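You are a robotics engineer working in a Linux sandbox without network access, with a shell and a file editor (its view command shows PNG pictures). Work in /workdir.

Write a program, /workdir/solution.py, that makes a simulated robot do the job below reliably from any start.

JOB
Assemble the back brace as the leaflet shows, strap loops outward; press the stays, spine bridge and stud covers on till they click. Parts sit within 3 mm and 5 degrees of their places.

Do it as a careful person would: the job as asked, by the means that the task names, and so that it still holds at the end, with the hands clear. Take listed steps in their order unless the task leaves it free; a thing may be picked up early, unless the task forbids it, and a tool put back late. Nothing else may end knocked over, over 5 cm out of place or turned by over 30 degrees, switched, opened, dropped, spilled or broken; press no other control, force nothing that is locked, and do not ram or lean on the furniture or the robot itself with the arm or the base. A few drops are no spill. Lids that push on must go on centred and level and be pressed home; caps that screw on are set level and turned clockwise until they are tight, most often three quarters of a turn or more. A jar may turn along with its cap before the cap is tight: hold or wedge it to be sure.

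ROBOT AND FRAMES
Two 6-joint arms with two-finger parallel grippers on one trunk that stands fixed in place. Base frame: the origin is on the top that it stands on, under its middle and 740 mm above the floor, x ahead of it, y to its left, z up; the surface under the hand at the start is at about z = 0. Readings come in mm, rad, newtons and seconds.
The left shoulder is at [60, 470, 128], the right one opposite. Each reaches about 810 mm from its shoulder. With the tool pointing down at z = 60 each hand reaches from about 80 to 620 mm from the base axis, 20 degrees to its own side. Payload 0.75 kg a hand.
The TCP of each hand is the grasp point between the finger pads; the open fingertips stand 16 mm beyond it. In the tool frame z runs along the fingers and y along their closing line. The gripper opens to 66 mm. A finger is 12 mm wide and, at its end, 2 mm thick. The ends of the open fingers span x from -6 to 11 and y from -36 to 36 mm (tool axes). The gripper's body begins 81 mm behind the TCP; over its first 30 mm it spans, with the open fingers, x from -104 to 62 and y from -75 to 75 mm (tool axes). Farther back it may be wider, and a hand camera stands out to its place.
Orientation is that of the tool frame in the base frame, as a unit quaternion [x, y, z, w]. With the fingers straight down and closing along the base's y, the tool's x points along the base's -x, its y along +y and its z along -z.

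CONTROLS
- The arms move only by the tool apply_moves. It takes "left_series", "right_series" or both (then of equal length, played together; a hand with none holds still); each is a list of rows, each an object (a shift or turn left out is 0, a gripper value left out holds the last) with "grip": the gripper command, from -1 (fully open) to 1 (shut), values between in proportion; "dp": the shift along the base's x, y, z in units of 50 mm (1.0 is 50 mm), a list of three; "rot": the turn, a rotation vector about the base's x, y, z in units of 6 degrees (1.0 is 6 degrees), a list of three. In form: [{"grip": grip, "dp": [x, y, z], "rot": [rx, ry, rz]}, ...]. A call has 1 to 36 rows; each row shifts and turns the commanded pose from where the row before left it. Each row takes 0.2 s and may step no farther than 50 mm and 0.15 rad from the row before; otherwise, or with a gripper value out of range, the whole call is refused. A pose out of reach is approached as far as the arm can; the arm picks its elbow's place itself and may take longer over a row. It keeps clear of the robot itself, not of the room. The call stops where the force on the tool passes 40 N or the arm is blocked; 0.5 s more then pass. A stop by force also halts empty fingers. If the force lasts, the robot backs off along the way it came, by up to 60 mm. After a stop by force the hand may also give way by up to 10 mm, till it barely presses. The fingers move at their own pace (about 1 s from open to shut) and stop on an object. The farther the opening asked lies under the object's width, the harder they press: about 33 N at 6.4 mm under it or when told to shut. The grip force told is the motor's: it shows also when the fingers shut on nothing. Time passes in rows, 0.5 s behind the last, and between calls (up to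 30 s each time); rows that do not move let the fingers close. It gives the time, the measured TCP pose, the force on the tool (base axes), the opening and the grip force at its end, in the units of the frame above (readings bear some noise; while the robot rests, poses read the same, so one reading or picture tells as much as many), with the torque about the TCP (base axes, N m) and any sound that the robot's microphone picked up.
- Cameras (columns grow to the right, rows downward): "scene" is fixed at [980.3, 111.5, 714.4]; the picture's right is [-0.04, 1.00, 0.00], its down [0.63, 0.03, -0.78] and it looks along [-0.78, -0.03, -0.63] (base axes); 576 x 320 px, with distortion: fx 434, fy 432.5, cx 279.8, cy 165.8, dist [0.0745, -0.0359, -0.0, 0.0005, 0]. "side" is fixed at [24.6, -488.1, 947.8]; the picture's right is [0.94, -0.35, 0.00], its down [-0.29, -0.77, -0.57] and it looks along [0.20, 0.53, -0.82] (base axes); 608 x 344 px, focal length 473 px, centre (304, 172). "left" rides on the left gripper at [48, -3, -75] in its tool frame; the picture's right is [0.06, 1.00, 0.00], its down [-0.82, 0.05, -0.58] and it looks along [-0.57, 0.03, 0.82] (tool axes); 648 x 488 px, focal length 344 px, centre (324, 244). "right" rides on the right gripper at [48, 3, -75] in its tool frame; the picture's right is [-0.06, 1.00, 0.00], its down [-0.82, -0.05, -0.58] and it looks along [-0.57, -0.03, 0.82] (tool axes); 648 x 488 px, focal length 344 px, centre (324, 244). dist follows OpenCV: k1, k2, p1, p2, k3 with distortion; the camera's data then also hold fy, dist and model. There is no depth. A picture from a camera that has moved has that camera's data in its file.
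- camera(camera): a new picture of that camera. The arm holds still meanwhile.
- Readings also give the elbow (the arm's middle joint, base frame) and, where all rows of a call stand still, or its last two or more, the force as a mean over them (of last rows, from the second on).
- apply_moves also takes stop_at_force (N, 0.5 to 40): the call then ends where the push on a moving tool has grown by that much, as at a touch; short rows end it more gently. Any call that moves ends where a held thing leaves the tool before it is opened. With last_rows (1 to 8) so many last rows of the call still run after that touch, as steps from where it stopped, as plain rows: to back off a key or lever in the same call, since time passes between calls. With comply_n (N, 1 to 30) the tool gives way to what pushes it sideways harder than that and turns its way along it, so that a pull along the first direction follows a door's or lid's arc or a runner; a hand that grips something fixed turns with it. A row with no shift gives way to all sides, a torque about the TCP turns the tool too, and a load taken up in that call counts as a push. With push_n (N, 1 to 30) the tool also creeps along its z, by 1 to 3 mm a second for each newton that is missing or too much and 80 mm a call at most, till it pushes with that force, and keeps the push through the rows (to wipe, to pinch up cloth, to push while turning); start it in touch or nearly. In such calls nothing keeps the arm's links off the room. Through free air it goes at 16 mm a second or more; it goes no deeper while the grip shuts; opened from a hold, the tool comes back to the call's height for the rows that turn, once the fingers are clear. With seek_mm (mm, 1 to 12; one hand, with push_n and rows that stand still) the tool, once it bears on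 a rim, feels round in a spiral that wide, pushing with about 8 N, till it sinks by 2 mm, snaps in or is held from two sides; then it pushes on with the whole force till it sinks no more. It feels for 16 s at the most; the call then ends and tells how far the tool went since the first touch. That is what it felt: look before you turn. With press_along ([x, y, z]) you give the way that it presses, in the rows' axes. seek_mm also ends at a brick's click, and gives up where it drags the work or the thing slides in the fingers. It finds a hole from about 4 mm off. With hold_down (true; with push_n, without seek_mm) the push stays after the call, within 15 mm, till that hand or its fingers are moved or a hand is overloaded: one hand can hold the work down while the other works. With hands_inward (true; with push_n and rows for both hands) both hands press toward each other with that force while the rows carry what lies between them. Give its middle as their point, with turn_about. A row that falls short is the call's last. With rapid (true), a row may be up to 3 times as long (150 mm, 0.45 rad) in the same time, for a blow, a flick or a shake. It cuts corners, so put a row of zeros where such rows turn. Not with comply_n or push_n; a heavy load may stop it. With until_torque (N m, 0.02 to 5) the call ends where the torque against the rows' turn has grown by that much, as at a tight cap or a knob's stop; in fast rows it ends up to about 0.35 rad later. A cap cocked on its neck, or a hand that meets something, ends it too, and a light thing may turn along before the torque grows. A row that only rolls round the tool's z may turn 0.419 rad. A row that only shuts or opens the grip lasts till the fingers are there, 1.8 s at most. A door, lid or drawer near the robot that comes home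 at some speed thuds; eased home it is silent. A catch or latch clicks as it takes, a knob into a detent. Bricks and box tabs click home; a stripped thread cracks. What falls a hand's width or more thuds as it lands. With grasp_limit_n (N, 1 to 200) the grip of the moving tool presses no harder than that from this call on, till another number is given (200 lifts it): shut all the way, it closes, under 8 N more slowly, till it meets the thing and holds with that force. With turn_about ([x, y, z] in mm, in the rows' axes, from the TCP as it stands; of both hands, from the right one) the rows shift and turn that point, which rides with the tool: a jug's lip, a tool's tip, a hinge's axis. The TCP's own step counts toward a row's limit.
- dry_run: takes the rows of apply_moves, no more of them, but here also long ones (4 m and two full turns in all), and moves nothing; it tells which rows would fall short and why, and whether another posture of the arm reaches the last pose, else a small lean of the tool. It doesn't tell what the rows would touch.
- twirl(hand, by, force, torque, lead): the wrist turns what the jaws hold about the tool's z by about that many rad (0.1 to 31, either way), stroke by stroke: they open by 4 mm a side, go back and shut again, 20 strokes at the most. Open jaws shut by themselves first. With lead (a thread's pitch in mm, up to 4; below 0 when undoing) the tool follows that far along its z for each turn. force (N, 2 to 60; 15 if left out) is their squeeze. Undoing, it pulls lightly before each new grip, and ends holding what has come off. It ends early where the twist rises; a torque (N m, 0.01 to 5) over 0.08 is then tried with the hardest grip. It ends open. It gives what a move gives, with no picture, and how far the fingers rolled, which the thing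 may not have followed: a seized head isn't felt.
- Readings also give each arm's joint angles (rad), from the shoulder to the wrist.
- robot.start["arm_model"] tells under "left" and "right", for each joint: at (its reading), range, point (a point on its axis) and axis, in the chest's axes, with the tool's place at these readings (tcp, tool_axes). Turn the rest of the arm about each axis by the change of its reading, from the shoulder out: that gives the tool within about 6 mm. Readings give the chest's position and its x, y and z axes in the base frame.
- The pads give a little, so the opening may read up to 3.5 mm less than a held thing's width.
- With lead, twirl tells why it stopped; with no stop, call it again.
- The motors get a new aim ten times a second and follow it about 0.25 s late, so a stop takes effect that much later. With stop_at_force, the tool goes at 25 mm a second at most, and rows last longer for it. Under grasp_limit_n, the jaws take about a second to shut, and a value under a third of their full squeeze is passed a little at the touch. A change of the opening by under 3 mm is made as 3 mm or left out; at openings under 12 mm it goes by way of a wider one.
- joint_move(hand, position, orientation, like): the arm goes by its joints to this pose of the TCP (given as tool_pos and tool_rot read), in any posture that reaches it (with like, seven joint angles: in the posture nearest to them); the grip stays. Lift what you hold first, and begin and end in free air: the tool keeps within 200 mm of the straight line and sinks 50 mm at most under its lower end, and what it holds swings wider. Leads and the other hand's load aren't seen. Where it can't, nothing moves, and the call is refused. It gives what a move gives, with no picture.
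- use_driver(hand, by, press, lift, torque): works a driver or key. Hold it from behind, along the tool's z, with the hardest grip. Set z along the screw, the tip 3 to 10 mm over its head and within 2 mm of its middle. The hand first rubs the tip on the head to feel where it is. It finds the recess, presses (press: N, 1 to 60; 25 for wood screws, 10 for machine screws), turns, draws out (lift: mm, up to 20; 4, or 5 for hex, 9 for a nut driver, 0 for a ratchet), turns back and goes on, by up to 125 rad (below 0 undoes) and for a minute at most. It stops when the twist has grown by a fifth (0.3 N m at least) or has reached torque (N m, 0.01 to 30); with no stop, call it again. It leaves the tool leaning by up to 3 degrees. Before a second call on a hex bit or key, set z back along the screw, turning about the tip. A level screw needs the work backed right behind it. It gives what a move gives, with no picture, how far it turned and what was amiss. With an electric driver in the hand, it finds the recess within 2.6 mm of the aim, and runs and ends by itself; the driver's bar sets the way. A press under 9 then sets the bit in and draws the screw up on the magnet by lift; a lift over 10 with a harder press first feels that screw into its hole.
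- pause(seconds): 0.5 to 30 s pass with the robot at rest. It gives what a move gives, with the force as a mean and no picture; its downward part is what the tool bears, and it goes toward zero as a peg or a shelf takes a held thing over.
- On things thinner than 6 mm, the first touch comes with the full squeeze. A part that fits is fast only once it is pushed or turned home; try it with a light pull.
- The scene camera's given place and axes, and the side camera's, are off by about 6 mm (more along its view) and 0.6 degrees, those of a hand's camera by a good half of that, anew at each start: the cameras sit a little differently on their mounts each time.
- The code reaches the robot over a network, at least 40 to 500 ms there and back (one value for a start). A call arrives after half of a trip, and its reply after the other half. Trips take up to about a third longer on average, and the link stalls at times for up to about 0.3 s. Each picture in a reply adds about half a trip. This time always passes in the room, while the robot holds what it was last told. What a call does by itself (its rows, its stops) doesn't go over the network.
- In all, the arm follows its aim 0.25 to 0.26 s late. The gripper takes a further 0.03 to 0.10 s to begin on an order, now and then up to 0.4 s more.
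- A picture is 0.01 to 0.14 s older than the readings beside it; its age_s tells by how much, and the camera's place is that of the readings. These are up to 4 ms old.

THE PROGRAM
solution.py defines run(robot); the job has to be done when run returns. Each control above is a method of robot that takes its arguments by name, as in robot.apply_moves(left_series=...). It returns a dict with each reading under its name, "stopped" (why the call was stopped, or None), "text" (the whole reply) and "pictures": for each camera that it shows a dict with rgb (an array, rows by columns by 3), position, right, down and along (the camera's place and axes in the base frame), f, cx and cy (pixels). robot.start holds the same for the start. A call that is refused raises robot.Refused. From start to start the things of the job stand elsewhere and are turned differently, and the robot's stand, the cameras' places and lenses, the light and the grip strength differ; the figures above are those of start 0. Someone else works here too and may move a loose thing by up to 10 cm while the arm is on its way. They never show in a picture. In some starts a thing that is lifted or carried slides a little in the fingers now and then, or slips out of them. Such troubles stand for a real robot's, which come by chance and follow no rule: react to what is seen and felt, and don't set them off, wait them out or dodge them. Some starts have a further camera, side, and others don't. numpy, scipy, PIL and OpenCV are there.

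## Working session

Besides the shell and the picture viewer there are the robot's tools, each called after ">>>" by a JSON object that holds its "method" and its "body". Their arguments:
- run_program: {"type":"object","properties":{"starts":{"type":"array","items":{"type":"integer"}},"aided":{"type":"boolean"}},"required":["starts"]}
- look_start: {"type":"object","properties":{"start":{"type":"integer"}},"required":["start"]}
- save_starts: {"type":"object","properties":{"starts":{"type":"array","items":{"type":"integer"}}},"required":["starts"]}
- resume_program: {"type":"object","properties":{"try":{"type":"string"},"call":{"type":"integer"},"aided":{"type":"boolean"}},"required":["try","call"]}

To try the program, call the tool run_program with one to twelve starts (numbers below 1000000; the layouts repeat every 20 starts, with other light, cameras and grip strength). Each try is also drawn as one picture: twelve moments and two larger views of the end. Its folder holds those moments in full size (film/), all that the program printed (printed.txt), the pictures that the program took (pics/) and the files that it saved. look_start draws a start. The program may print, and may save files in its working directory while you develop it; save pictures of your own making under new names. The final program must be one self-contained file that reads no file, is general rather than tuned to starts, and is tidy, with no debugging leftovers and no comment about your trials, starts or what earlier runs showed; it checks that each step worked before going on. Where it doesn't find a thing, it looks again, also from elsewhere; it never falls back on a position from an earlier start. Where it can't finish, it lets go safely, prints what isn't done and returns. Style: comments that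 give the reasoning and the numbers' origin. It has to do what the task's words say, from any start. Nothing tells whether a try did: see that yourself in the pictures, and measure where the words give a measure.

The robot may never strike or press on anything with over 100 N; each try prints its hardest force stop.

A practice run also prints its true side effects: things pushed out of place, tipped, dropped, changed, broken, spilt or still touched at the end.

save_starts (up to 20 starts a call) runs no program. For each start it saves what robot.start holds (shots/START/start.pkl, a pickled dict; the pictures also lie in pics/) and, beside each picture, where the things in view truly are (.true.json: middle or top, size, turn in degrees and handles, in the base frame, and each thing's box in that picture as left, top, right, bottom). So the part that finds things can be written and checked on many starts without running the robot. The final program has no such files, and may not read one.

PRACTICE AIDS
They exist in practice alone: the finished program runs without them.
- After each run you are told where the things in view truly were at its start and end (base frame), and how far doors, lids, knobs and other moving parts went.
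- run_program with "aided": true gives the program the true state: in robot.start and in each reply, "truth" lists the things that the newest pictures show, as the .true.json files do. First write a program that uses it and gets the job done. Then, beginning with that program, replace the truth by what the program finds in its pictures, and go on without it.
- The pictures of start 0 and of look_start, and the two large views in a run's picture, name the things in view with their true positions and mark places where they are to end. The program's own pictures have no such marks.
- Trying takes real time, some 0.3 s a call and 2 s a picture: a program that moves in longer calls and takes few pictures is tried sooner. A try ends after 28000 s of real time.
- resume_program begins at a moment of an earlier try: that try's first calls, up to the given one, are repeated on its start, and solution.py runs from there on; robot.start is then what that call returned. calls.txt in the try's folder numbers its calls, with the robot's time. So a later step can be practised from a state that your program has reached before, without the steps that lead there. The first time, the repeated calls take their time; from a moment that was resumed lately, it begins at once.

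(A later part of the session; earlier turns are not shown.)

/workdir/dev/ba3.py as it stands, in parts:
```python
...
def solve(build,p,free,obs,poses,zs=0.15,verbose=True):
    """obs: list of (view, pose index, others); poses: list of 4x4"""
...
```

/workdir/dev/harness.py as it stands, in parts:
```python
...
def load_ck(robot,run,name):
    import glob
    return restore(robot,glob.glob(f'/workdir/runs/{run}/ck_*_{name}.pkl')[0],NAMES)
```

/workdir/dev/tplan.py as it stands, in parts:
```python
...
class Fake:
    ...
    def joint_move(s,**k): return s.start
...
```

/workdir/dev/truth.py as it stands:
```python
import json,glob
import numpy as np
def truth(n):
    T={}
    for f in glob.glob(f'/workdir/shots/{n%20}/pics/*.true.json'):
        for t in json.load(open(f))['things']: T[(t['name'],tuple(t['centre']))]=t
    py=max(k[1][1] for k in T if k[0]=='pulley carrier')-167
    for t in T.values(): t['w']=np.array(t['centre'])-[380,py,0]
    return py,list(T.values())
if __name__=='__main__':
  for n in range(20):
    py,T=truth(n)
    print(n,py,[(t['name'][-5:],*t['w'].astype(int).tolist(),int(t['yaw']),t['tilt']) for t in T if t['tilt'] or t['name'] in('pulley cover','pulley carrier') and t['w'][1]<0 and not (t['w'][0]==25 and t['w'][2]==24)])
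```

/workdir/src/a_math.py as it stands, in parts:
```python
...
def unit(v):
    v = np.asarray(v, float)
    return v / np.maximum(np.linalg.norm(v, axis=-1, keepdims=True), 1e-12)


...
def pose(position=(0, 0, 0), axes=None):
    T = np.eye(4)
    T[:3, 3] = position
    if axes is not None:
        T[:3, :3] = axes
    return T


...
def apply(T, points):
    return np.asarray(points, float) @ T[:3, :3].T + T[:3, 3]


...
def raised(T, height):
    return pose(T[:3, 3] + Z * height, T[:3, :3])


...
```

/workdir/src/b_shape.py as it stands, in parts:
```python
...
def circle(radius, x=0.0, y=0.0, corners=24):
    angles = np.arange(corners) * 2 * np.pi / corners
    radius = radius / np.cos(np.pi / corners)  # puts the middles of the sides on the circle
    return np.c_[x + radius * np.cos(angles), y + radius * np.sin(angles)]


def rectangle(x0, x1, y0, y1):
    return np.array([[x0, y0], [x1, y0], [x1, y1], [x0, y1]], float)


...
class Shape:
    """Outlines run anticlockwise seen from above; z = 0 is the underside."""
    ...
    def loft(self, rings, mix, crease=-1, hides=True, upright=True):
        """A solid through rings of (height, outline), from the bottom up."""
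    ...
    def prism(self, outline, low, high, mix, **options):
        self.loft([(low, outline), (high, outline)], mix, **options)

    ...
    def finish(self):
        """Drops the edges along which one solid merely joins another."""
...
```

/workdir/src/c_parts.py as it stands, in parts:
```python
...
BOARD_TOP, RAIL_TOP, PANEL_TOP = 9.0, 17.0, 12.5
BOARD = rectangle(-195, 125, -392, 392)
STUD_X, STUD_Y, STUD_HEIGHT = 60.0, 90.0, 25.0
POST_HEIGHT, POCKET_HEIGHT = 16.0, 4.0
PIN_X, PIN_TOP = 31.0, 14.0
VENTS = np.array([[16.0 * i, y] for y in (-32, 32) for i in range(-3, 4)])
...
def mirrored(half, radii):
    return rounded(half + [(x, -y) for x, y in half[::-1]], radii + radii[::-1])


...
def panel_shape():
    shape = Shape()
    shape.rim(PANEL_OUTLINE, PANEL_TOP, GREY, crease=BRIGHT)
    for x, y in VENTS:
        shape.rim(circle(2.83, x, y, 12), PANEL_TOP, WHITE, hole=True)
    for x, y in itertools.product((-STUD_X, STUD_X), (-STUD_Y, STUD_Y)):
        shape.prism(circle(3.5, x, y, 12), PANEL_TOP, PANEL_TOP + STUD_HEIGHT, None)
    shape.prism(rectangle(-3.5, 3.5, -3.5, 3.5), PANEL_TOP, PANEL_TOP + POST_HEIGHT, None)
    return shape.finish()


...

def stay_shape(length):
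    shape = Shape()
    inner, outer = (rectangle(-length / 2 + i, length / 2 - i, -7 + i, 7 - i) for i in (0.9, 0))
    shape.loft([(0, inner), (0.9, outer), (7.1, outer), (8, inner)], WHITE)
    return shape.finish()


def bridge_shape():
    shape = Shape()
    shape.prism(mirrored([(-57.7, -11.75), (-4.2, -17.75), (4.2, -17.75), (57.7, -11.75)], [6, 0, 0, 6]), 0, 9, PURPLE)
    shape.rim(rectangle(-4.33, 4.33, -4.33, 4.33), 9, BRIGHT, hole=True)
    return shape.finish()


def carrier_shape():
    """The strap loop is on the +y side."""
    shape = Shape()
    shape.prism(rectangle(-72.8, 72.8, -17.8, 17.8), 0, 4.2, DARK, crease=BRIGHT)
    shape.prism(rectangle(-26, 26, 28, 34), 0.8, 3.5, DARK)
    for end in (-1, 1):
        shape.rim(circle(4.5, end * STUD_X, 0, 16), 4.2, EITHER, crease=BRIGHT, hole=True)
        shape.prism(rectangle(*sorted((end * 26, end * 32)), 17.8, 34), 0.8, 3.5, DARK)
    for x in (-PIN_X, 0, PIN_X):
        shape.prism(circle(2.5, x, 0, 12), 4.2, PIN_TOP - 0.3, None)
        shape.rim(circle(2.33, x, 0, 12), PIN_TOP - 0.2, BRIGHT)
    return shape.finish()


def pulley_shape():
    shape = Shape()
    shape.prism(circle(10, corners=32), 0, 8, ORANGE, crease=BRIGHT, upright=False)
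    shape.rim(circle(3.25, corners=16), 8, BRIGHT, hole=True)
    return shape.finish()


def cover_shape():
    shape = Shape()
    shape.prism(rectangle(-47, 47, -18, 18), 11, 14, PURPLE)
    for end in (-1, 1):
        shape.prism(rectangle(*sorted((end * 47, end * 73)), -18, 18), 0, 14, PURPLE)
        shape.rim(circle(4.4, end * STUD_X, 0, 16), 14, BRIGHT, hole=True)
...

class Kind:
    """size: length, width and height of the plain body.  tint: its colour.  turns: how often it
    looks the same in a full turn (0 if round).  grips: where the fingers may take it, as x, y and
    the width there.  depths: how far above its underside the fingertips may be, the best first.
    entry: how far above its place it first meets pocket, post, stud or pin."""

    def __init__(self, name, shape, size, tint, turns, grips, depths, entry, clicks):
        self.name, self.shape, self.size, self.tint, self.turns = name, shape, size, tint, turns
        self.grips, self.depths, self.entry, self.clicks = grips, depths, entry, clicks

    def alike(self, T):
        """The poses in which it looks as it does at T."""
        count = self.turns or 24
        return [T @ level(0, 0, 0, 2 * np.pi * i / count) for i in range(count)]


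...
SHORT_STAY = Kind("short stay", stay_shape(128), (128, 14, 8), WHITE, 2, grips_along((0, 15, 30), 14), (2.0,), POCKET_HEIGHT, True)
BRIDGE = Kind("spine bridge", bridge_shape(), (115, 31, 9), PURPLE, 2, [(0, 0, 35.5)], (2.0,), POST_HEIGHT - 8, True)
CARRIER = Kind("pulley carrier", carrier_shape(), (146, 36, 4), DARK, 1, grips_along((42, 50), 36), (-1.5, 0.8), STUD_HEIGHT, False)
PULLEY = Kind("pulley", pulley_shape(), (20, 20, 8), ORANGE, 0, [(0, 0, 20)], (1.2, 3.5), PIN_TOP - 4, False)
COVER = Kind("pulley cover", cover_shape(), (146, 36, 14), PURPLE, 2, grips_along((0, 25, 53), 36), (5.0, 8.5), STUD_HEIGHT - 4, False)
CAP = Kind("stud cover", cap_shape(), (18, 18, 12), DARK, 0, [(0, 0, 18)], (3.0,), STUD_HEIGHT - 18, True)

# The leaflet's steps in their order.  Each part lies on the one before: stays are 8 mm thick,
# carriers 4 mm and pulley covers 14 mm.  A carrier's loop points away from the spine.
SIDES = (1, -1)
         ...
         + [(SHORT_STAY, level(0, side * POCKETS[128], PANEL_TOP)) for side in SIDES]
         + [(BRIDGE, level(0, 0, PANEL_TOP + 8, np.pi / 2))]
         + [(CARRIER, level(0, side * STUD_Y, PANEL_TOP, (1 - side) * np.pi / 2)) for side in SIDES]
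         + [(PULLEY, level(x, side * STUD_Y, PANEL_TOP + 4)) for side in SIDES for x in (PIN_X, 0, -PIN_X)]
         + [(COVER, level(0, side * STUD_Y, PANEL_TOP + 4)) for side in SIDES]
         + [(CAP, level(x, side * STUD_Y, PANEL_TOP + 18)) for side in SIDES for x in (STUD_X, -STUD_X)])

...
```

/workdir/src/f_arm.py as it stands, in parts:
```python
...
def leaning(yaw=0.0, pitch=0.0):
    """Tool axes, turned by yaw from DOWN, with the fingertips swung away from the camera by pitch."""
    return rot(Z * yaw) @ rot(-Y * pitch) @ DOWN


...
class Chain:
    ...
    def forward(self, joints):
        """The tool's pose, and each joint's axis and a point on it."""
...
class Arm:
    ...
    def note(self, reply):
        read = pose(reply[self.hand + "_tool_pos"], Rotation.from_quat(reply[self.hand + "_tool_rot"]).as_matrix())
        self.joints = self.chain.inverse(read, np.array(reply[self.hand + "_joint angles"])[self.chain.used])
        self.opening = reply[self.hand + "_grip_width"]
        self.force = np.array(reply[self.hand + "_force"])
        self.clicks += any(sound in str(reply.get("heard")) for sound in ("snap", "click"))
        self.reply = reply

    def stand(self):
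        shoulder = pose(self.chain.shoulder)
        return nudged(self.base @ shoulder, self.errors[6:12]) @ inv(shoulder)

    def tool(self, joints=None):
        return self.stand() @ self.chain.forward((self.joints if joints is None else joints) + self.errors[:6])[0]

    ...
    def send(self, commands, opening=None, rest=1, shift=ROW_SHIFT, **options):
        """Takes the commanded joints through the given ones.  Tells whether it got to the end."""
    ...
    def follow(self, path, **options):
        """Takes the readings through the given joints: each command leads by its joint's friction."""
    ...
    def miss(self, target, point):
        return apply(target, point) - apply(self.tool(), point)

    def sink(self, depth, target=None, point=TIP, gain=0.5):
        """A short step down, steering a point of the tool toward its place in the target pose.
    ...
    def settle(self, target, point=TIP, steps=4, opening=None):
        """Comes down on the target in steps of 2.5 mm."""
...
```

View /tmp/m.png

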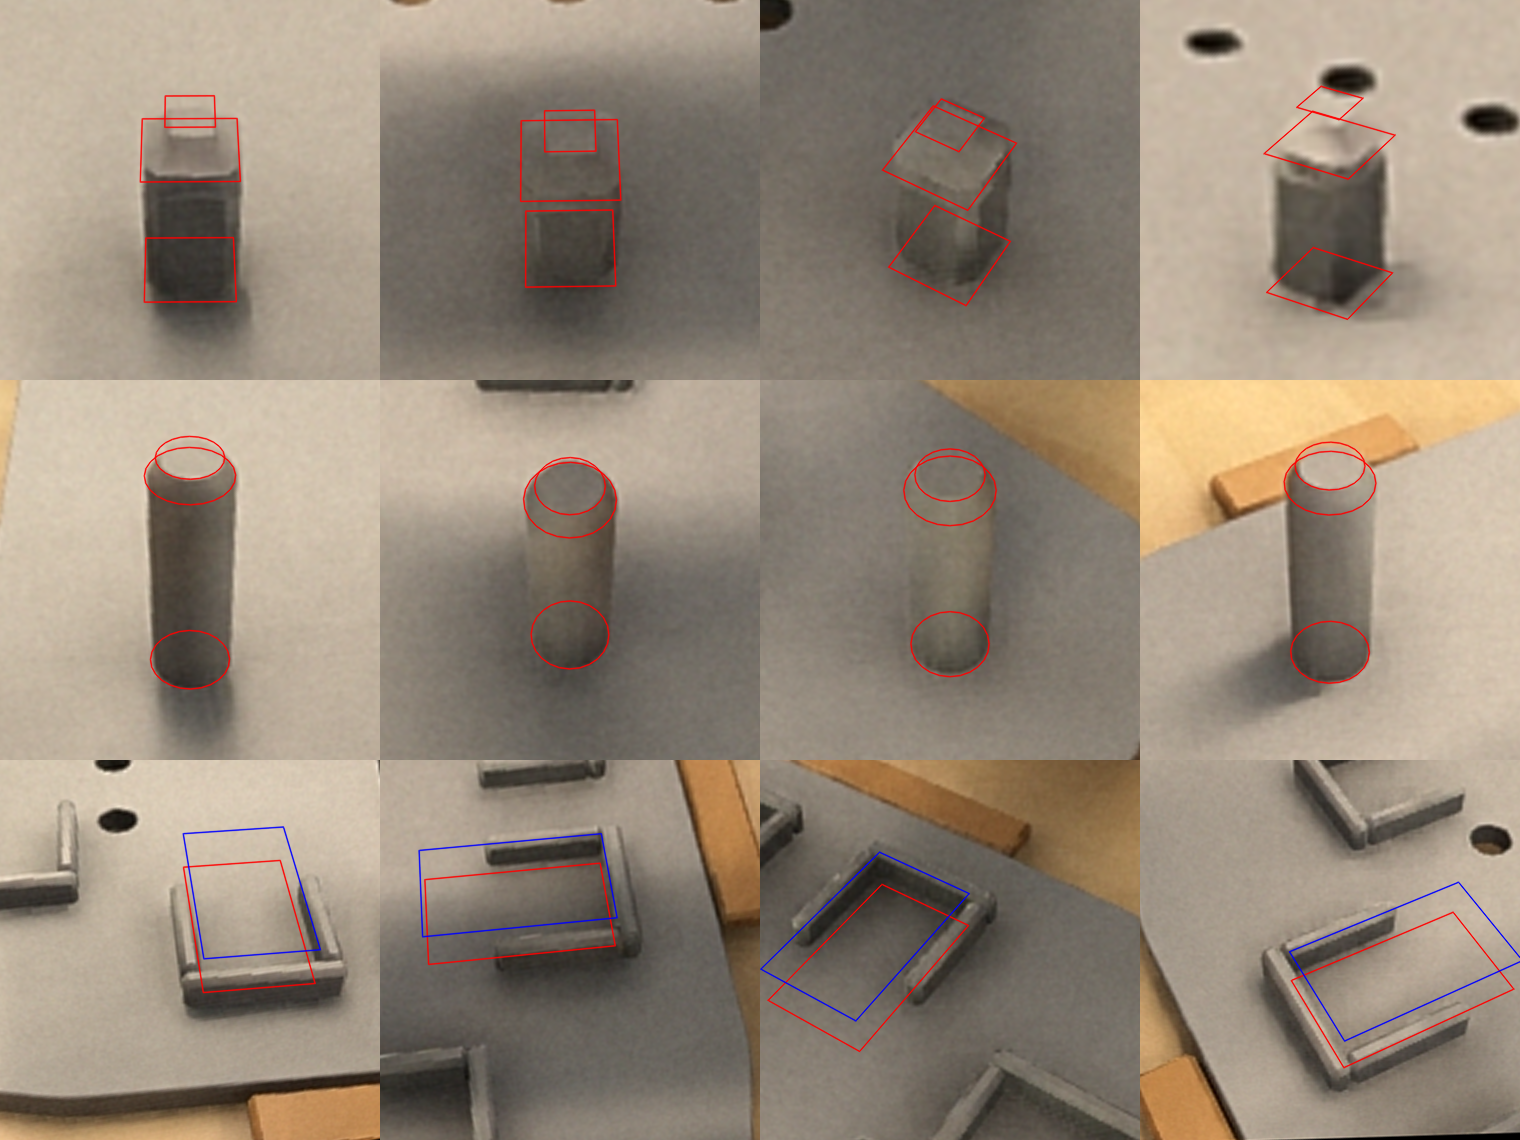

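```bash
cd /workdir && python - <<'E'
import re
s=open('src/c_parts.py').read()
s=s.replace("STUD_X, STUD_Y, STUD_HEIGHT = 60.0, 90.0, 25.0\nPOST_HEIGHT, POCKET_HEIGHT = 16.0, 4.0\nPIN_X, PIN_TOP = 31.0, 14.0",
"STUD_X, STUD_Y, STUD_HEIGHT = 60.0, 90.0, 26.0\nPOST_HEIGHT, POCKET_HEIGHT = 16.0, 5.5\nPIN_X, PIN_TOP = 31.0, 13.8\nSTAY_HEIGHT, CARRIER_HEIGHT, COVER_HEIGHT = 8.0, 4.3, 13.1")
s=s.replace("circle(3.5, x, y, 12), PANEL_TOP, PANEL_TOP + STUD","circle(4, x, y, 12), PANEL_TOP, PANEL_TOP + STUD").replace("rectangle(-3.5, 3.5, -3.5, 3.5)","rectangle(-4, 4, -4, 4)")
a=s.index("def stay_shape"); b=s.index("class Kind")
s=s[:a]+'''def stay_shape(length):
    """A white bar with its edges rounded by 1.8 mm and a metal strip along its top."""
    shape = Shape()
    rings = [(1.8 * (1 - np.cos(a)), 1.8 * (1 - np.sin(a))) for a in np.linspace(0, np.pi / 2, 4)]
    rings += [(STAY_HEIGHT - z, inset) for z, inset in rings[::-1]]
    shape.loft([(z, rectangle(i - length / 2, length / 2 - i, i - 7, 7 - i)) for z, i in rings], WHITE, upright=False)
    shape.rim(rectangle(7.7 - length / 2, length / 2 - 7.7, -3, 3), STAY_HEIGHT + 0.05, BRIGHT, hole=True)
    return shape.finish()


def bridge_shape():
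    shape = Shape()
    shape.prism(mirrored([(-57.9, -11.9), (-4.2, -17.9), (4.2, -17.9), (57.9, -11.9)], [6, 0, 0, 6]), 0, 8.2, PURPLE)
    shape.rim(rectangle(-4.4, 4.4, -4.4, 4.4), 8.2, BRIGHT, hole=True)
    return shape.finish()


def carrier_shape():
    """The strap loop is on the +y side."""
    shape = Shape()
    shape.prism(rectangle(-72.9, 72.9, -17.85, 17.85), 0, CARRIER_HEIGHT, DARK, crease=BRIGHT)
    shape.prism(rectangle(-26, 26, 28.05, 33.9), 0.65, 3.9, DARK)
    for end in (-1, 1):
        shape.rim(circle(4.5, end * STUD_X, 0, 16), CARRIER_HEIGHT, EITHER, crease=BRIGHT, hole=True)
        shape.prism(rectangle(*sorted((end * 26, end * 31.9)), 17.85, 33.9), 0.65, 3.9, DARK)
    for x in (-PIN_X, 0, PIN_X):
        shape.prism(circle(2.9, x, 0, 12), CARRIER_HEIGHT, PIN_TOP - 1, None)
        shape.rim(circle(2.3, x, 0, 12), PIN_TOP - 0.1, BRIGHT)
    return shape.finish()


def pulley_shape():
    """Two thin flanges with the groove between them."""
    shape = Shape()
    for z in (0, 7.1):
        shape.prism(circle(11, corners=32), z, z + 0.8, ORANGE, upright=False)
    shape.prism(circle(8.5), 0.1, 7.8, None)
    shape.rim(circle(3.76, corners=16), 7.9, BRIGHT, hole=True)
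    return shape.finish()


def cover_shape():
    """A roof over the pulleys between two blocks."""
    shape = Shape()
    shape.prism(rectangle(-47, 47, -17.8, 17.8), 9.8, COVER_HEIGHT, PURPLE)
    for end in (-1, 1):
        shape.prism(rectangle(*sorted((end * 47, end * 72.8)), -17.8, 17.8), 0, COVER_HEIGHT, PURPLE)
        shape.rim(circle(4.5, end * STUD_X, 0, 16), COVER_HEIGHT, BRIGHT, hole=True)
    return shape.finish()


def cap_shape():
    shape = Shape()
    shape.loft([(z, circle(radius, corners=32)) for z, radius in ((0, 8.9), (8.9, 8.9), (11.05, 7))], DARK, crease=BRIGHT)
    return shape.finish()


'''+s[b:]
s=s.replace('(115, 31, 9), PURPLE, 2, [(0, 0, 35.5)]','(115, 31, 8), PURPLE, 2, [(0, 0, 36)]').replace('(20, 20, 8), ORANGE, 0, [(0, 0, 20)]','(22, 22, 8), ORANGE, 0, [(0, 0, 22)]').replace("(146, 36, 14)","(146, 36, 13)").replace("(18, 18, 12)","(18, 18, 11)")
s=s.replace("POST_HEIGHT - 8, True","POST_HEIGHT - STAY_HEIGHT, True").replace("PIN_TOP - 4, False","PIN_TOP - CARRIER_HEIGHT, False").replace("STUD_HEIGHT - 4, False","STUD_HEIGHT - CARRIER_HEIGHT, False").replace("STUD_HEIGHT - 18, True","STUD_HEIGHT - CARRIER_HEIGHT - COVER_HEIGHT, True")
s=s.replace("""Each part lies on the one before: stays are 8 mm thick,
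# carriers 4 mm and pulley covers 14 mm.  A carrier's""","""Each part lies on the one before.  A carrier's""")
s=s.replace("PANEL_TOP + 8, np.pi","PANEL_TOP + STAY_HEIGHT, np.pi").replace("PANEL_TOP + 4)) for","PANEL_TOP + CARRIER_HEIGHT)) for").replace("PANEL_TOP + 18))","PANEL_TOP + CARRIER_HEIGHT + COVER_HEIGHT))")
open('src/c_parts.py','w').write(s)
E
for r in 015_start0 015_start6 015_start12 015_start13; do python dev/tfind.py $r; done; cut -c1-330 runs/018_start0/printed.txt
```

```text
015_start0 basket -406.0
19 parts 0 tries 17.7 s
  BAD short stay [ 25. 321.  21.] 0 long stay [  1.52 -43.64  -0.27] 0
  BAD long stay [ 25. 277.  21.] 0 long stay [ 1.52  0.36 -0.27] 0
  BAD short stay [ 25. 233.  21.] 0 short stay [ 1.92  0.17 -0.1 ] 0
  mean [ 0.18 -2.74 -0.37] sd [ 0.83 10.57  0.29]
015_start6 basket -406.0
19 parts 0 tries 14.3 s
  mean [ 0.34 -0.13 -0.48] sd [0.47 0.19 0.39]
015_start12 basket -408.0
17 parts 0 tries 21.3 s
  BAD short stay [ 25. 321.  21.] 0 short stay [ 2.18 -0.12 -0.16] 0
  BAD long stay [ 25. 365.  21.] 0 short stay [  2.18 -44.12  -0.16] 0
  BAD long stay [ 25. 277.  21.] 0 short stay [-18.32   0.64   1.12] 0
  BAD short stay [ 25. 233.  21.] 0 short stay [-18.32  44.64   1.12] 0
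  mean [-2.15  0.28 -0.13] sd [ 6.16 15.7   0.59]
015_start13 basket -406.0
19 parts 0 tries 16.4 s
  BAD short stay [ 25. 321.  21.] 0 long stay [ 1.99 44.55  0.02] 0
  BAD long stay [ 25. 365.  21.] 0 long stay [1.99 0.55 0.02] 0
  BAD long stay [ 25. 277.  21.] 0 long stay [ 1.99 88.55  0.02] 0
  BAD short stay [ 25. 233.  21.] 0 pulley carrier [  0.01 -65.98   2.88] 0
  mean [ 0.29  3.99 -0.2 ] sd [ 0.86 29.5   0.89]
0 long stay left (-22, 2.0, 0, 0) 3.3 True
   lying #22 184 1.0 1.0 [-1.16 -0.34 -0.26  0.45 -0.87  0.  ] z 15.8
   down z 18.1 F [ 0. -0.  1.] w 25.9 [-0.62 -0.81 -0.25]  
   shut z 18.0 F [ 1. -0.  4.] w 12.8   
   held #23 162 0.85 0.76 [ 0.8  -0.02  0.09 -0.05 -0.11 -0.27] z 41.3
   over z 18.9 F [0. 1. 1.] w 12.8 [-1.23 -0.99  1.62]  
   sink [[-0.6, -0.2, -3.5], [-1.0, -0.1, -2.0], [-1.0, 0.7, -1.2], [-1.0, 0.8, -1.0], [-1.0, 0.8, -1.0], [-1.2, 0.9, -0.9]]
   push 8 z 15.3 F [-0. -0.  9.] w 12.8   
   push 12 z 15.3 F [ 0. -1. 12.] w 12.8   
   push 16 z 15.2 F [ 0. -1. 17.] w 12.8   
   push 20 z 15.1 F [ 1. -1. 20.] w 12.8   
   push 24 z 15.1 F [-0.  1. 20.] w 12.8   
   push 28 z 14.0 F [-3.  1. 27.] w 12.8   snap
   left #25 182 1.0 1.0 [ 2.37 -0.39 -1.83 -0.07  0.18  0.16] z 10.7
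1 long stay left (-22, 2.0, 0, 10) 3.6 True
   lying #26 163 1.0 1.0 [-1.16 -0.31  0.43 -0.07 -0.46  0.03] z 15.7
   down z 18.4 F [-2.  0.  2.] w 25.6 [ 2.1  -0.53  0.17]  
   shut z 17.9 F [-2.  1.  3.] w 12.8   
   panel 165 0.99 [-0.23  0.57 -0.02]
   held #27 149 0.83 0.66 [ 0.87  0.1  -0.03 -0.14 -0.04 -0.2 ] z 42.9
   over z 21.0 F [-3.  6. -0.] w 12.8 [ 0.53  0.64 -0.09]  
   sink [[0.1, 1.1, -5.7], [-0.4, 2.4, -5.3], [-0.5, 2.2, -4.6], [-0.6, 2.3, -4.7], [-0.7, 2.4, -4.6], [-0.8, 2.4, -4.7]]
   push 8 z 19.2 F [ 3. -1.  7.] w 12.8   
   push 12 z 15.6 F [ 2. -0.  8.] w 12.8   
   push 16 z 15.5 F [ 2.  2. 12.] w 12.8   
   push 20 z 14.8 F [ 5. -2. 14.] w 12.9   
   push 24 z 14.7 F [ 4.  0. 17.] w 12.9   
   push 28 z 14.6 F [ 5.  0. 19.] w 12.9   
   push 32 z 14.4 F [ 8. -4. 23.] w 12.9   snap
   panel 336 1.0 [ 0.71 -0.03  0.14]
   left #29 175 1.0 1.0 [ 1.79  0.24 -2.2  -0.05 -0.01  0.53] z 10.3
2 short stay left (0, 2.0, 0, 0) 3.1 True
   lying #30 143 0.99 0.97 [-2.02 -0.26 -0.91  0.01  0.13  1.04] z 16.0
   down z 17.3 F [-0.  0.  2.] w 25.6 [ 0.18 -0.33  0.68]  
   shut z 16.0 F [2. 0. 5.] w 12.8   
   panel 154 1.0 [ 0.58 -0.03  0.11]
   held #31 121 0.75 0.43 [ 0.19  0.14 -0.02 -0.1  -0.43 -0.03] z 41.3
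   over z 18.8 F [ 0. -0.  2.] w 12.8 [-0.39  0.01 -0.25]  
   sink [[0.3, 0.6, -4.1], [0.2, 0.7, -3.9], [0.0, 0.4, -1.3], [-0.2, 0.4, -1.2], [-0.2, 0.5, -1.0], [-0.3, 0.7, -1.0]]
   push 8 z 13.7 F [-1.  2.  9.] w 12.8   
   push 12 z 13.6 F [-1. -0. 12.] w 12.8   
   push 16 z 13.5 F [-1.  1. 13.] w 12.8   
   push 20 z 13.0 F [-3.  3. 18.] w 12.9   
   push 24 z 12.9 F [-0.  1. 22.] w 12.9   
   push 28 z 12.9 F [-1. -0. 25.] w 12.9   
   push 32 z 12.9 F [-1. -1. 28.] w 12.9   
   push 36 z 12.8 F [ 1. -3. 37.] w 12.8   snap
   left #33 145 1.0 1.0 [ 1.6  -0.84 -0.11 -0.01  0.35  0.1 ] z 12.4
3 short stay left (-15, 2.0, 0, 18) 4.2 True
   lying #34 132 1.0 1.0 [-1.4  -0.1  -0.87  0.04  0.11  0.39] z 15.7
   down z 19.9 F [0. 1. 2.] w 25.9 [-0.54 -0.45 -0.58]  
   shut z 19.7 F [0. 0. 4.] w 12.8   
   held #35 120 0.87 0.71 [ 0.96  0.2   0.32 -0.09  0.04 -0.06] z 41.3
   over z 22.0 F [-2.  3.  0.] w 12.8 [-0.34 -1.55  0.03]  
   sink [[-0.6, -1.6, -5.0], [-0.9, -0.7, -4.5], [-1.3, 1.0, -3.1], [-1.9, 1.0, -1.1], [-2.1, 1.1, -1.1], [-2.2, 0.9, -1.3], [-2.2, 1.0, -1.3]]
   push 8 z 16.8 F [ 1.  2. 10.] w 12.8   
   push 12 z 16.9 F [ 2.  2. 11.] w 12.9   
   push 16 z 16.8 F [ 3.  3. 15.] w 12.9   
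   push 20 z 16.6 F [ 5.  1. 19.] w 13.0   
   push 24 z 16.3 F [ 7.  0. 22.] w 13.0   
   push 28 z 15.9 F [10. -6. 28.] w 13.2   
   push 32 z 15.5 F [ 9.  1. 28.] w 13.3   
   push 36 z 14.8 F [12. -6. 35.] w 13.5   
   panel 275 0.96 [ 0.64  0.28 -0.06]
   left #37 140 1.0 1.0 [ 1.31 -0.33 -0.74 -0.05  0.07  0.43] z 11.8
4 spine bridge left (0, 2.0, 0, 10) 3.3 True
   lying #38 152 1.0 1.0 [ 0.89 -0.46  1.35 -0.15 -0.46 -0.04] z 17.6
   down z 21.0 F [0. 0. 2.] w 48.0 [-0.38  0.11 -0.61]  
   shut z 19.7 F [ 0. -0.  6.] w 35.1   
   held #39 140 0.94 0.71 [ 0.73  0.27 -0.43  0.04 -0.15  0.29] z 54.3
   over z 34.1 F [-1.  0.  1.] w 35.1 [-1.45  1.46 -1.11]  
   sink [[-1.5, 1.5, -9.7], [-1.5, 1.5, -9.7], [-1.6, 1.6, -9.7], [-1.6, 1.5, -9.8]]
   push 8 z 32.8 F [ 0. -0.  6.] w 35.1   
   push 12 z 32.9 F [ 2. -5. 12.] w 35.1   
   push 16 z 32.9 F [-2.  0. 13.] w 35.1   
   push 20 z 32.9 F [-2. -2. 16.] w 35.1   
   push 24 z 32.8 F [ 3. -7. 23.] w 35.1   
   push 28 z 32.7 F [ 0. -4. 24.] w 35.1   
   push 32 z 32.5 F [-2. -2. 25.] w 35.1   
   push 36 z 32.4 F [-1. -5. 29.] w 35.1   
   left #41 153 1.0 1.0 [-1.01 -0.45  2.92 -0.09  0.45 -0.41] z 23.4
5 pulley carrier left (-50, 0.8, 0, 10) 6.9 True
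   panel 124 0.99 [ 0.53 -0.17  0.04]
   lying #42 388 0.88 0.77 [-0.01  0.02  1.41  0.06 -0.38 -0.19] z 17.4
   down z 19.8 F [ 1. -0.  3.] w 48.0 [-1.34  0.27 -0.57]  
   shut z 18.8 F [ 2. -0.  5.] w 34.8   
   panel 72 0.96 [ 0.56 -0.26  0.16]
   held #43 327 0.73 0.47 [-0.02  0.46  0.09  0.05  0.11  0.23] z 60.6
   over z 40.2 F [-1. -0.  1.] w 34.8 [-0.53 -0.35  0.15]  
   sink [[0.6, -0.9, -23.9], [0.7, -0.4, -21.6], [0.7, -1.0, -20.4], [0.5, -1.0, -18.3], [0.1, -0.3, -16.2], [0.3, -0.3, -14.0], [0.4, -0.3, -12.1], [-0.2, 0.2, -10.2], [-0.2, 0.4, -7.8], [-0.2, 0.0, -6.6], [-0.1, 0.3, -4.7], [-0.2, 0.2, -3.2], [-0.3, 0.3, -1.4]]
   left #45 347 0.91 0.69 [-0.15 -0.43  1.52 -0.61  0.42 -0.03] z 14.0
6 pulley carrier right (42, -1.5, 180, 10) 4.2 True
   lying #46 391 0.9 0.82 [ 0.07  0.05  0.63 -0.55 -0.51 -0.05] z 17.4
   down z 17.4 F [0. 1. 2.] w 48.0 [ 1.36 -1.23 -0.38]  
   shut z 17.2 F [-0.  1.  5.] w 34.8   
   held #47 313 0.76 0.49 [-0.02  0.28 -0.34  0.01  0.31 -0.61] z 64.0
   over z 40.2 F [-0. -1.  1.] w 34.8 [ 1.89 -0.58 -0.63]  
   sink [[1.3, -1.0, -24.9], [1.1, -0.7, -23.4], [0.9, -0.7, -21.6], [0.9, -0.8, -19.4], [1.0, -0.7, -17.1], [1.0, -0.7, -15.1], [0.8, -0.6, -13.9], [0.9, -0.4, -9.9], [0.4, -0.8, -9.6], [0.2, -0.8, -8.0], [0.2, -0.5, -5.8], [0.9, -0.0, -3.4]]
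   left #49 366 0.93 0.8 [ 1.32  0.04  1.17 -0.72 -0.41  0.12] z 13.7
7 pulley left (0, 1.2, 0, 0) 3.2 True
   lying #50 48 0.79 0.31 [ -0.88  -1.18  10.65  -5.32 -16.22  -1.66] z 10.6
   down z 11.9 F [-1.  4.  1.] w 31.8 [-1.08 -0.91 -0.09]  
   shut z 12.1 F [0. 1. 1.] w 0.0   
Traceback (most recent call last):
  File "solution.py", line 8, in run
    ck(job,f's{n}'); job.fit_part(n)
                     ~~~~~~~~~~~~^^^
  File "/workdir/src/j_job.py", line 241, in fit_part
    held = self.pick(part, transfer)
  File "/workdir/src/j_job.py", line 170, in pick
    self.check_width(arm, grip, part)
    ~~~~~~~~~~~~~~~~^^^^^^^^^^^^^^^^^
  File "/workdir/src/j_job.py", line 178, in check_width
    raise Trouble(f"the {part.kind.name} is not between the fingers")
core.Trouble: the pulley is not between the fingers
```

```bash
cd /workdir && cat > solution.py <<'E'
import sys; sys.path.insert(0,'/workdir/dev')
from harness import *
def jm(a,c):
    a.command=c; a.aim=a.chain.forward(c)[0]; like=np.zeros(7); like[a.chain.used]=c
    a.note(a.robot.joint_move(hand=a.hand,position=list(a.aim[:3,3]),like=list(like),orientation=list(Rotation.from_matrix(a.aim[:3,:3]).as_quat())))
def run(robot):
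    job=load_ck(Rec(robot),'018_start0','s0'); L,R=job.arms; a=L; job.use(a)
    T=pose((-20,90,150),leaning(-60*DEG,10*DEG))
    for mode,size,n in (('jm',0.4,14),('jm',2.0,10),('rows',2.0,10),('detour',0.4,14)):
        q0=a.solve(T); dq=np.array([1,-1,1,1,1,1.])*np.array([.6,.6,.6,.6,.6,.6])/400   # per mm
        a.send([q0-dq*60],rest=0); a.send([q0-dq*20],rest=0); a.send([q0],shift=5,rest=2); print(mode,size)
        for i in range(1,n+1):
            c=q0+dq*size*i; t=a.reply['t']
            if mode=='jm': jm(a,c)
            elif mode=='rows': a.send([c])
            else: a.send([c-dq*3,c])
            print('  %.1f'%(a.reply['t']-t),((a.joints-c)*1000).round(1),(a.chain.forward(a.joints)[0]-a.chain.forward(c)[0])[:3,3])
E
```

```text
(no output)
```

>>> {"method": "resume_program", "body": {"try": "018_start0", "call": 55, "aided": true}}

```text
start 0: the program ran to its end; ended at 200 s after 61 calls; force stops 0; side effects: none; picture: runs/020_start0/film.png
truly, at the start (base frame, mm): pulley carrier middle [405.0, -128.0, 24.0], turned -90.0 degrees; lace pulley middle [171.0, 56.0, 4.0], turned 90.0 degrees; lace pulley middle [262.0, -242.0, 13.0], turned -96.0 degrees; lace pulley middle [116.0, -140.0, 4.0], turned -172.0 degrees; pulley cover middle [405.0, -215.0, 24.0], turned -90.0 degrees; pulley carrier middle [405.0, 222.0, 24.0], turned -90.0 degrees; lace pulley middle [190.0, -180.0, 13.0], turned 22.0 degrees; lace pulley middle [207.0, -47.0, 13.0], turned 158.0 degrees; lace pulley middle [123.0, -76.0, 4.0], turned -83.0 degrees; pulley cover middle [287.0, -298.0, 20.0], turned -103.0 degrees; short stay middle [405.0, 376.0, 21.0], turned -90.0 degrees; long stay middle [405.0, 420.0, 21.0], turned -90.0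 degrees; long stay middle [405.0, 332.0, 21.0], turned -90.0 degrees; short stay middle [405.0, 288.0, 21.0], turned -90.0 degrees; stud cover middle [153.0, 215.0, 6.0], turned 79.0 degrees; stud cover middle [291.0, 339.0, 15.0], turned -84.0 degrees
truly, at the end (base frame, mm): pulley carrier middle [405.0, -128.0, 24.0], turned -90.0 degrees; lace pulley middle [171.0, 56.0, 4.0], turned 90.0 degrees; lace pulley middle [262.0, -242.0, 13.0], turned -96.0 degrees; lace pulley middle [116.0, -140.0, 4.0], turned -172.0 degrees; pulley cover middle [405.0, -215.0, 24.0], turned -90.0 degrees; pulley carrier middle [405.0, 222.0, 24.0], turned -90.0 degrees; lace pulley middle [190.0, -180.0, 13.0], turned 22.0 degrees; lace pulley middle [207.0, -47.0, 13.0], turned 158.0 degrees; lace pulley middle [123.0, -76.0, 4.0], turned -83.0 degrees; pulley cover middle [287.0, -298.0, 20.0], turned -103.0 degrees; short stay middle [405.0, 376.0, 21.0], turned -90.0 degrees; long stay middle [405.0, 420.0, 21.0], turned -90.0 degrees; long stay middle [405.0, 332.0, 21.0], turned -90.0 degrees; short stay middle [405.0, 288.0, 21.0], turned -90.0 degrees; stud cover middle [153.0, 215.0, 6.0], turned 79.0 degrees; stud cover middle [291.0, 339.0, 15.0], turned -84.0 degrees
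1.   0.2] [  1.2    2.35 -13.18]
  1.1 [-5.4 26.8  4.2 -1.5  0.3  0. ] [  1.47   2.38 -13.23]
  1.0 [-5.1 27.3  3.1 -2.1  0.2 -2.4] [  1.64   2.12 -13.08]
  0.9 [-5.5 27.7  2.8 -2.7 -0.5 -2.8] [  2.01   2.15 -13.12]
  1.0 [-5.9 26.3  5.1 -3.3 -1.9 -3.1] [  1.98   2.59 -13.17]
  1.0 [-4.9 26.2  5.1 -4.2 -2.4 -2.1] [  1.85   2.32 -13.12]
  0.9 [-4.4 26.5  4.9 -5.  -3.  -0.5] [  1.92   2.15 -13.16]
jm 2.0
  1.0 [-6.4 26.9  5.5 -1.8 -2.1 -2.8] [  1.89   2.64 -13.64]
  1.0 [-4.4 24.7  6.1 -4.3 -5.7  1.8] [  1.94   1.92 -12.68]
  0.9 [-6.8 25.7  3.6 -1.3 -2.7 -2.6] [  2.39   2.19 -12.41]
  1.1 [-5.7 23.6  7.2 -2.9 -7.7 -1.9] [  2.24   2.04 -12.45]
  1.0 [-4.2 24.6  7.1 -5.4 -1.4 -0.6] [  1.3    2.79 -12.98]
  1.0 [-3.7 26.6  4.1 -5.5 -0.1  0. ] [  1.55   2.23 -12.92]
  1.0 [-3.8 28.6  0.6 -3.5  1.1 -1.7] [  1.8    1.45 -12.65]
  0.9 [-6.4 28.1  0.2 -1.3  1.5 -4.2] [  2.35   1.86 -12.29]
  1.0 [-5.2 26.2  3.7 -4.7 -3.1 -4.5] [  2.4    1.97 -12.43]
  1.0 [-7.7 26.5  3.5 -1.7 -1.7 -8.9] [  2.65   2.46 -12.47]
rows 2.0
  1.1 [-3.7 27.4  5.  -7.  -2.7  1.6] [  1.89   2.24 -13.64]
  1.2 [-6.4 27.   2.5 -2.1  1.2 -1. ] [  2.04   2.52 -12.78]
  1.2 [-4.7 28.7  3.  -4.4 -0.1 -1.2] [  1.89   2.19 -13.61]
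  1.2 [-6.9 26.8  4.4 -0.1 -0.5 -4. ] [  1.84   2.54 -13.15]
  1.1 [-4.2 25.9  2.3 -4.6 -2.3 -0.9] [  2.2    1.59 -11.98]
  1.2 [-7.1 25.3  4.3  0.5 -2.8 -6.3] [  2.15   2.13 -12.32]
  1.2 [-4.6 24.   8.8 -2.6 -7.1 -3.7] [  1.5    2.05 -13.05]
  1.2 [-7.2 25.8  7.4  0.4 -6.  -8.2] [  2.05   2.26 -13.39]
  1.2 [-4.5 25.4  7.5 -3.3 -8.6 -7. ] [  2.     1.57 -13.13]
  1.2 [-6.4 28.1  4.3  0.2 -4.9 -9.3] [  2.25   1.56 -13.37]
detour 0.4
  1.4 [-4.4 26.7  4.1 -1.  -3.9 -3. ] [  1.61   1.39 -13.06]
  1.4 [-4.4 24.7  8.  -1.1 -4.5 -3.1] [  0.98   2.12 -13.41]
  1.3 [-4.5 22.2 12.2 -1.8 -6.7 -3.2] [  0.65   2.76 -13.55]
  1.4 [-3.7 21.8 13.7 -2.7 -8.2 -1.2] [  0.42   2.7  -13.8 ]
  1.4 [-4.1 22.1 13.1 -3.3 -8.6 -1.6] [  0.79   2.74 -13.74]
  1.4 [-4.5 22.4 12.6 -3.9 -9.  -2. ] [  1.16   2.77 -13.69]
  1.6 [-5.2 22.5 11.7 -1.3  0.7 -3.9] [ -0.07   3.91 -13.74]
  1.4 [-5.1 23.2  9.5 -2.6 -0.2 -3.5] [  0.6    3.45 -13.28]
  1.3 [-4.9 24.1  8.2 -2.7  1.4 -3.6] [  0.57   3.38 -13.33]
  1.4 [-5.1 23.5  8.5 -4.  -0.7 -3.5] [  1.04   3.32 -13.08]
  1.4 [-4.2 23.4  7.3 -4.9  0.1 -0.9] [  1.01   3.05 -12.62]
  1.4 [-4.7 23.7  7.  -5.6 -0.6 -1.3] [  1.38   3.09 -12.67]
  1.3 [-5.6 23.2  7.8 -4.7 -4.1 -2.6] [  1.85   2.92 -12.62]
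  1.4 [-6.3 22.5  9.6  2.9 -8.  -5.9] [  1.22   1.95 -12.76]
```

```bash
cd /workdir && cat runs/020*/printed.txt
```

```text
jm 0.4
  1.0 [-3.3 28.5  1.3 -4.1  2.2 -0. ] [  1.41   1.79 -13.16]
  0.9 [-4.2 26.3  6.4 -4.7 -1.3 -0.7] [  1.28   2.62 -13.71]
  1.1 [-4.6 26.6  5.9 -5.3 -1.7 -1.2] [  1.65   2.66 -13.65]
  1.1 [-2.9 25.2  6.  -6.9 -2.8  0.9] [  1.42   2.2  -13.  ]
  1.0 [-3.4 25.3  6.1 -7.5 -3.6  0.3] [  1.79   2.34 -13.04]
  0.9 [-3.5 26.4  4.8 -1.6  2.5 -0.2] [  0.46   2.27 -13.29]
  0.9 [-4.6 26.2  5.  -0.3  1.3  0.9] [  0.73   2.31 -13.24]
  1.1 [-5.2 26.7  4.2 -0.9  1.   0.2] [  1.2    2.35 -13.18]
  1.1 [-5.4 26.8  4.2 -1.5  0.3  0. ] [  1.47   2.38 -13.23]
  1.0 [-5.1 27.3  3.1 -2.1  0.2 -2.4] [  1.64   2.12 -13.08]
  0.9 [-5.5 27.7  2.8 -2.7 -0.5 -2.8] [  2.01   2.15 -13.12]
  1.0 [-5.9 26.3  5.1 -3.3 -1.9 -3.1] [  1.98   2.59 -13.17]
  1.0 [-4.9 26.2  5.1 -4.2 -2.4 -2.1] [  1.85   2.32 -13.12]
  0.9 [-4.4 26.5  4.9 -5.  -3.  -0.5] [  1.92   2.15 -13.16]
jm 2.0
  1.0 [-6.4 26.9  5.5 -1.8 -2.1 -2.8] [  1.89   2.64 -13.64]
  1.0 [-4.4 24.7  6.1 -4.3 -5.7  1.8] [  1.94   1.92 -12.68]
  0.9 [-6.8 25.7  3.6 -1.3 -2.7 -2.6] [  2.39   2.19 -12.41]
  1.1 [-5.7 23.6  7.2 -2.9 -7.7 -1.9] [  2.24   2.04 -12.45]
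  1.0 [-4.2 24.6  7.1 -5.4 -1.4 -0.6] [  1.3    2.79 -12.98]
  1.0 [-3.7 26.6  4.1 -5.5 -0.1  0. ] [  1.55   2.23 -12.92]
  1.0 [-3.8 28.6  0.6 -3.5  1.1 -1.7] [  1.8    1.45 -12.65]
  0.9 [-6.4 28.1  0.2 -1.3  1.5 -4.2] [  2.35   1.86 -12.29]
  1.0 [-5.2 26.2  3.7 -4.7 -3.1 -4.5] [  2.4    1.97 -12.43]
  1.0 [-7.7 26.5  3.5 -1.7 -1.7 -8.9] [  2.65   2.46 -12.47]
rows 2.0
  1.1 [-3.7 27.4  5.  -7.  -2.7  1.6] [  1.89   2.24 -13.64]
  1.2 [-6.4 27.   2.5 -2.1  1.2 -1. ] [  2.04   2.52 -12.78]
  1.2 [-4.7 28.7  3.  -4.4 -0.1 -1.2] [  1.89   2.19 -13.61]
  1.2 [-6.9 26.8  4.4 -0.1 -0.5 -4. ] [  1.84   2.54 -13.15]
  1.1 [-4.2 25.9  2.3 -4.6 -2.3 -0.9] [  2.2    1.59 -11.98]
  1.2 [-7.1 25.3  4.3  0.5 -2.8 -6.3] [  2.15   2.13 -12.32]
  1.2 [-4.6 24.   8.8 -2.6 -7.1 -3.7] [  1.5    2.05 -13.05]
  1.2 [-7.2 25.8  7.4  0.4 -6.  -8.2] [  2.05   2.26 -13.39]
  1.2 [-4.5 25.4  7.5 -3.3 -8.6 -7. ] [  2.     1.57 -13.13]
  1.2 [-6.4 28.1  4.3  0.2 -4.9 -9.3] [  2.25   1.56 -13.37]
detour 0.4
  1.4 [-4.4 26.7  4.1 -1.  -3.9 -3. ] [  1.61   1.39 -13.06]
  1.4 [-4.4 24.7  8.  -1.1 -4.5 -3.1] [  0.98   2.12 -13.41]
  1.3 [-4.5 22.2 12.2 -1.8 -6.7 -3.2] [  0.65   2.76 -13.55]
  1.4 [-3.7 21.8 13.7 -2.7 -8.2 -1.2] [  0.42   2.7  -13.8 ]
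  1.4 [-4.1 22.1 13.1 -3.3 -8.6 -1.6] [  0.79   2.74 -13.74]
  1.4 [-4.5 22.4 12.6 -3.9 -9.  -2. ] [  1.16   2.77 -13.69]
  1.6 [-5.2 22.5 11.7 -1.3  0.7 -3.9] [ -0.07   3.91 -13.74]
  1.4 [-5.1 23.2  9.5 -2.6 -0.2 -3.5] [  0.6    3.45 -13.28]
  1.3 [-4.9 24.1  8.2 -2.7  1.4 -3.6] [  0.57   3.38 -13.33]
  1.4 [-5.1 23.5  8.5 -4.  -0.7 -3.5] [  1.04   3.32 -13.08]
  1.4 [-4.2 23.4  7.3 -4.9  0.1 -0.9] [  1.01   3.05 -12.62]
  1.4 [-4.7 23.7  7.  -5.6 -0.6 -1.3] [  1.38   3.09 -12.67]
  1.3 [-5.6 23.2  7.8 -4.7 -4.1 -2.6] [  1.85   2.92 -12.62]
  1.4 [-6.3 22.5  9.6  2.9 -8.  -5.9] [  1.22   1.95 -12.76]
```

```bash
cd /workdir && cat > solution.py <<'E'
import sys; sys.path.insert(0,'/workdir/dev')
from harness import *
WEIGHTS=np.array([1,1,0.5,50,50,70.])
SCATTER=np.array([0.8,0.8,1.5,2.5,2.0,2.5])/1000
SUBSETS=np.array(list(itertools.product((0,1),repeat=6)))
def steer(self,target,point,depth,two=True):
    now=self.tool()
    rates=WEIGHTS[:,None]*self.rates(self.joints,apply(now,point))
    want=np.r_[self.miss(target,point),gap(target,now)[3:]]; want[2]=max(want[2],-depth); want*=WEIGHTS
    changes=[np.linalg.lstsq(rates*s,want,rcond=None)[0]*s for s in SUBSETS]
    change=min(changes,key=lambda c:((want-rates@c)**2).sum()+((rates*SCATTER*(c!=0))**2).sum())
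    way=np.sign(change)
    lead=np.where(way>0,self.leads[0],np.where(way<0,self.leads[1],self.leads.mean(0)))
    before=self.joints; command=before+change+lead
    first=command.copy(); first[1]=before[1]+self.leads[1,1]*.75+self.leads[0,1]*.25
    self.send([first,command] if two else [command])
    short=change-(self.joints-before)
    self.leads+=0.5*short*np.array([way>0,way<0])+0.3*short*np.array([way<0,way>0])+0.3*short*(way==0)
    return change,self.joints-before
def run(robot):
    job=load_ck(Rec(robot),'018_start0','s0'); rng=np.random.default_rng(3); res={}
    for a in job.arms:
        job.use(a); n=0
        while n<18:
            T=pose((rng.uniform(-150,60),a.side*rng.uniform(0,250),75),leaning(rng.uniform(-180,180)*DEG,rng.choice([0,10,18])*DEG))
            if a.solve(T) is None or a.solve(raised(T,45)) is None: continue
            mode=n%3; n+=1
            a.follow([a.solve(raised(T,45))]); out=unit((T[:3,3]-apply(a.stand(),a.chain.shoulder))*[1,1,0]); F=np.array([out,np.cross(Z,out),Z]); log=[]
            if mode==0:
                a.settle(T); log.append(F@a.miss(T,TIP))
                for i in range(4): a.sink(2.0,T); log.append(F@a.miss(T,TIP))
            else:
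                a.follow([a.solve(raised(T,5),a.joints)],shift=8.)
                a.leads=-a.sag(a.joints)+np.array([[1],[-1]])*a.friction; k=0
                pre=[F@a.miss(T,TIP)]
                while k<8 and (np.hypot(*a.miss(T,TIP)[:2])>0.45 or a.miss(T,TIP)[2]<-.8):
                    c,m=steer(a,T,TIP,2.5,mode==1); k+=1; pre.append(F@a.miss(T,TIP))
                    if n<4: print('      ',(c*1000).round(1),(m*1000).round(1),pre[-1])
                log.append(pre[-1])
                for i in range(4): steer(a,raised(T,-20),TIP,2.0,mode==1); log.append(F@a.miss(T,TIP))
                res.setdefault(('k',mode),[]).append(k)
            res.setdefault(mode,[]).append(log); print(a.hand,mode,np.array(log).round(1).tolist(),(gap(T,a.tool())[3:]/DEG).round(1))
    for m in range(3): print(m,np.sqrt((np.array(res[m])[...,:2]**2).mean(0)).T.round(2).tolist(),res.get(('k',m)))
E
```

```text
(no output)
```

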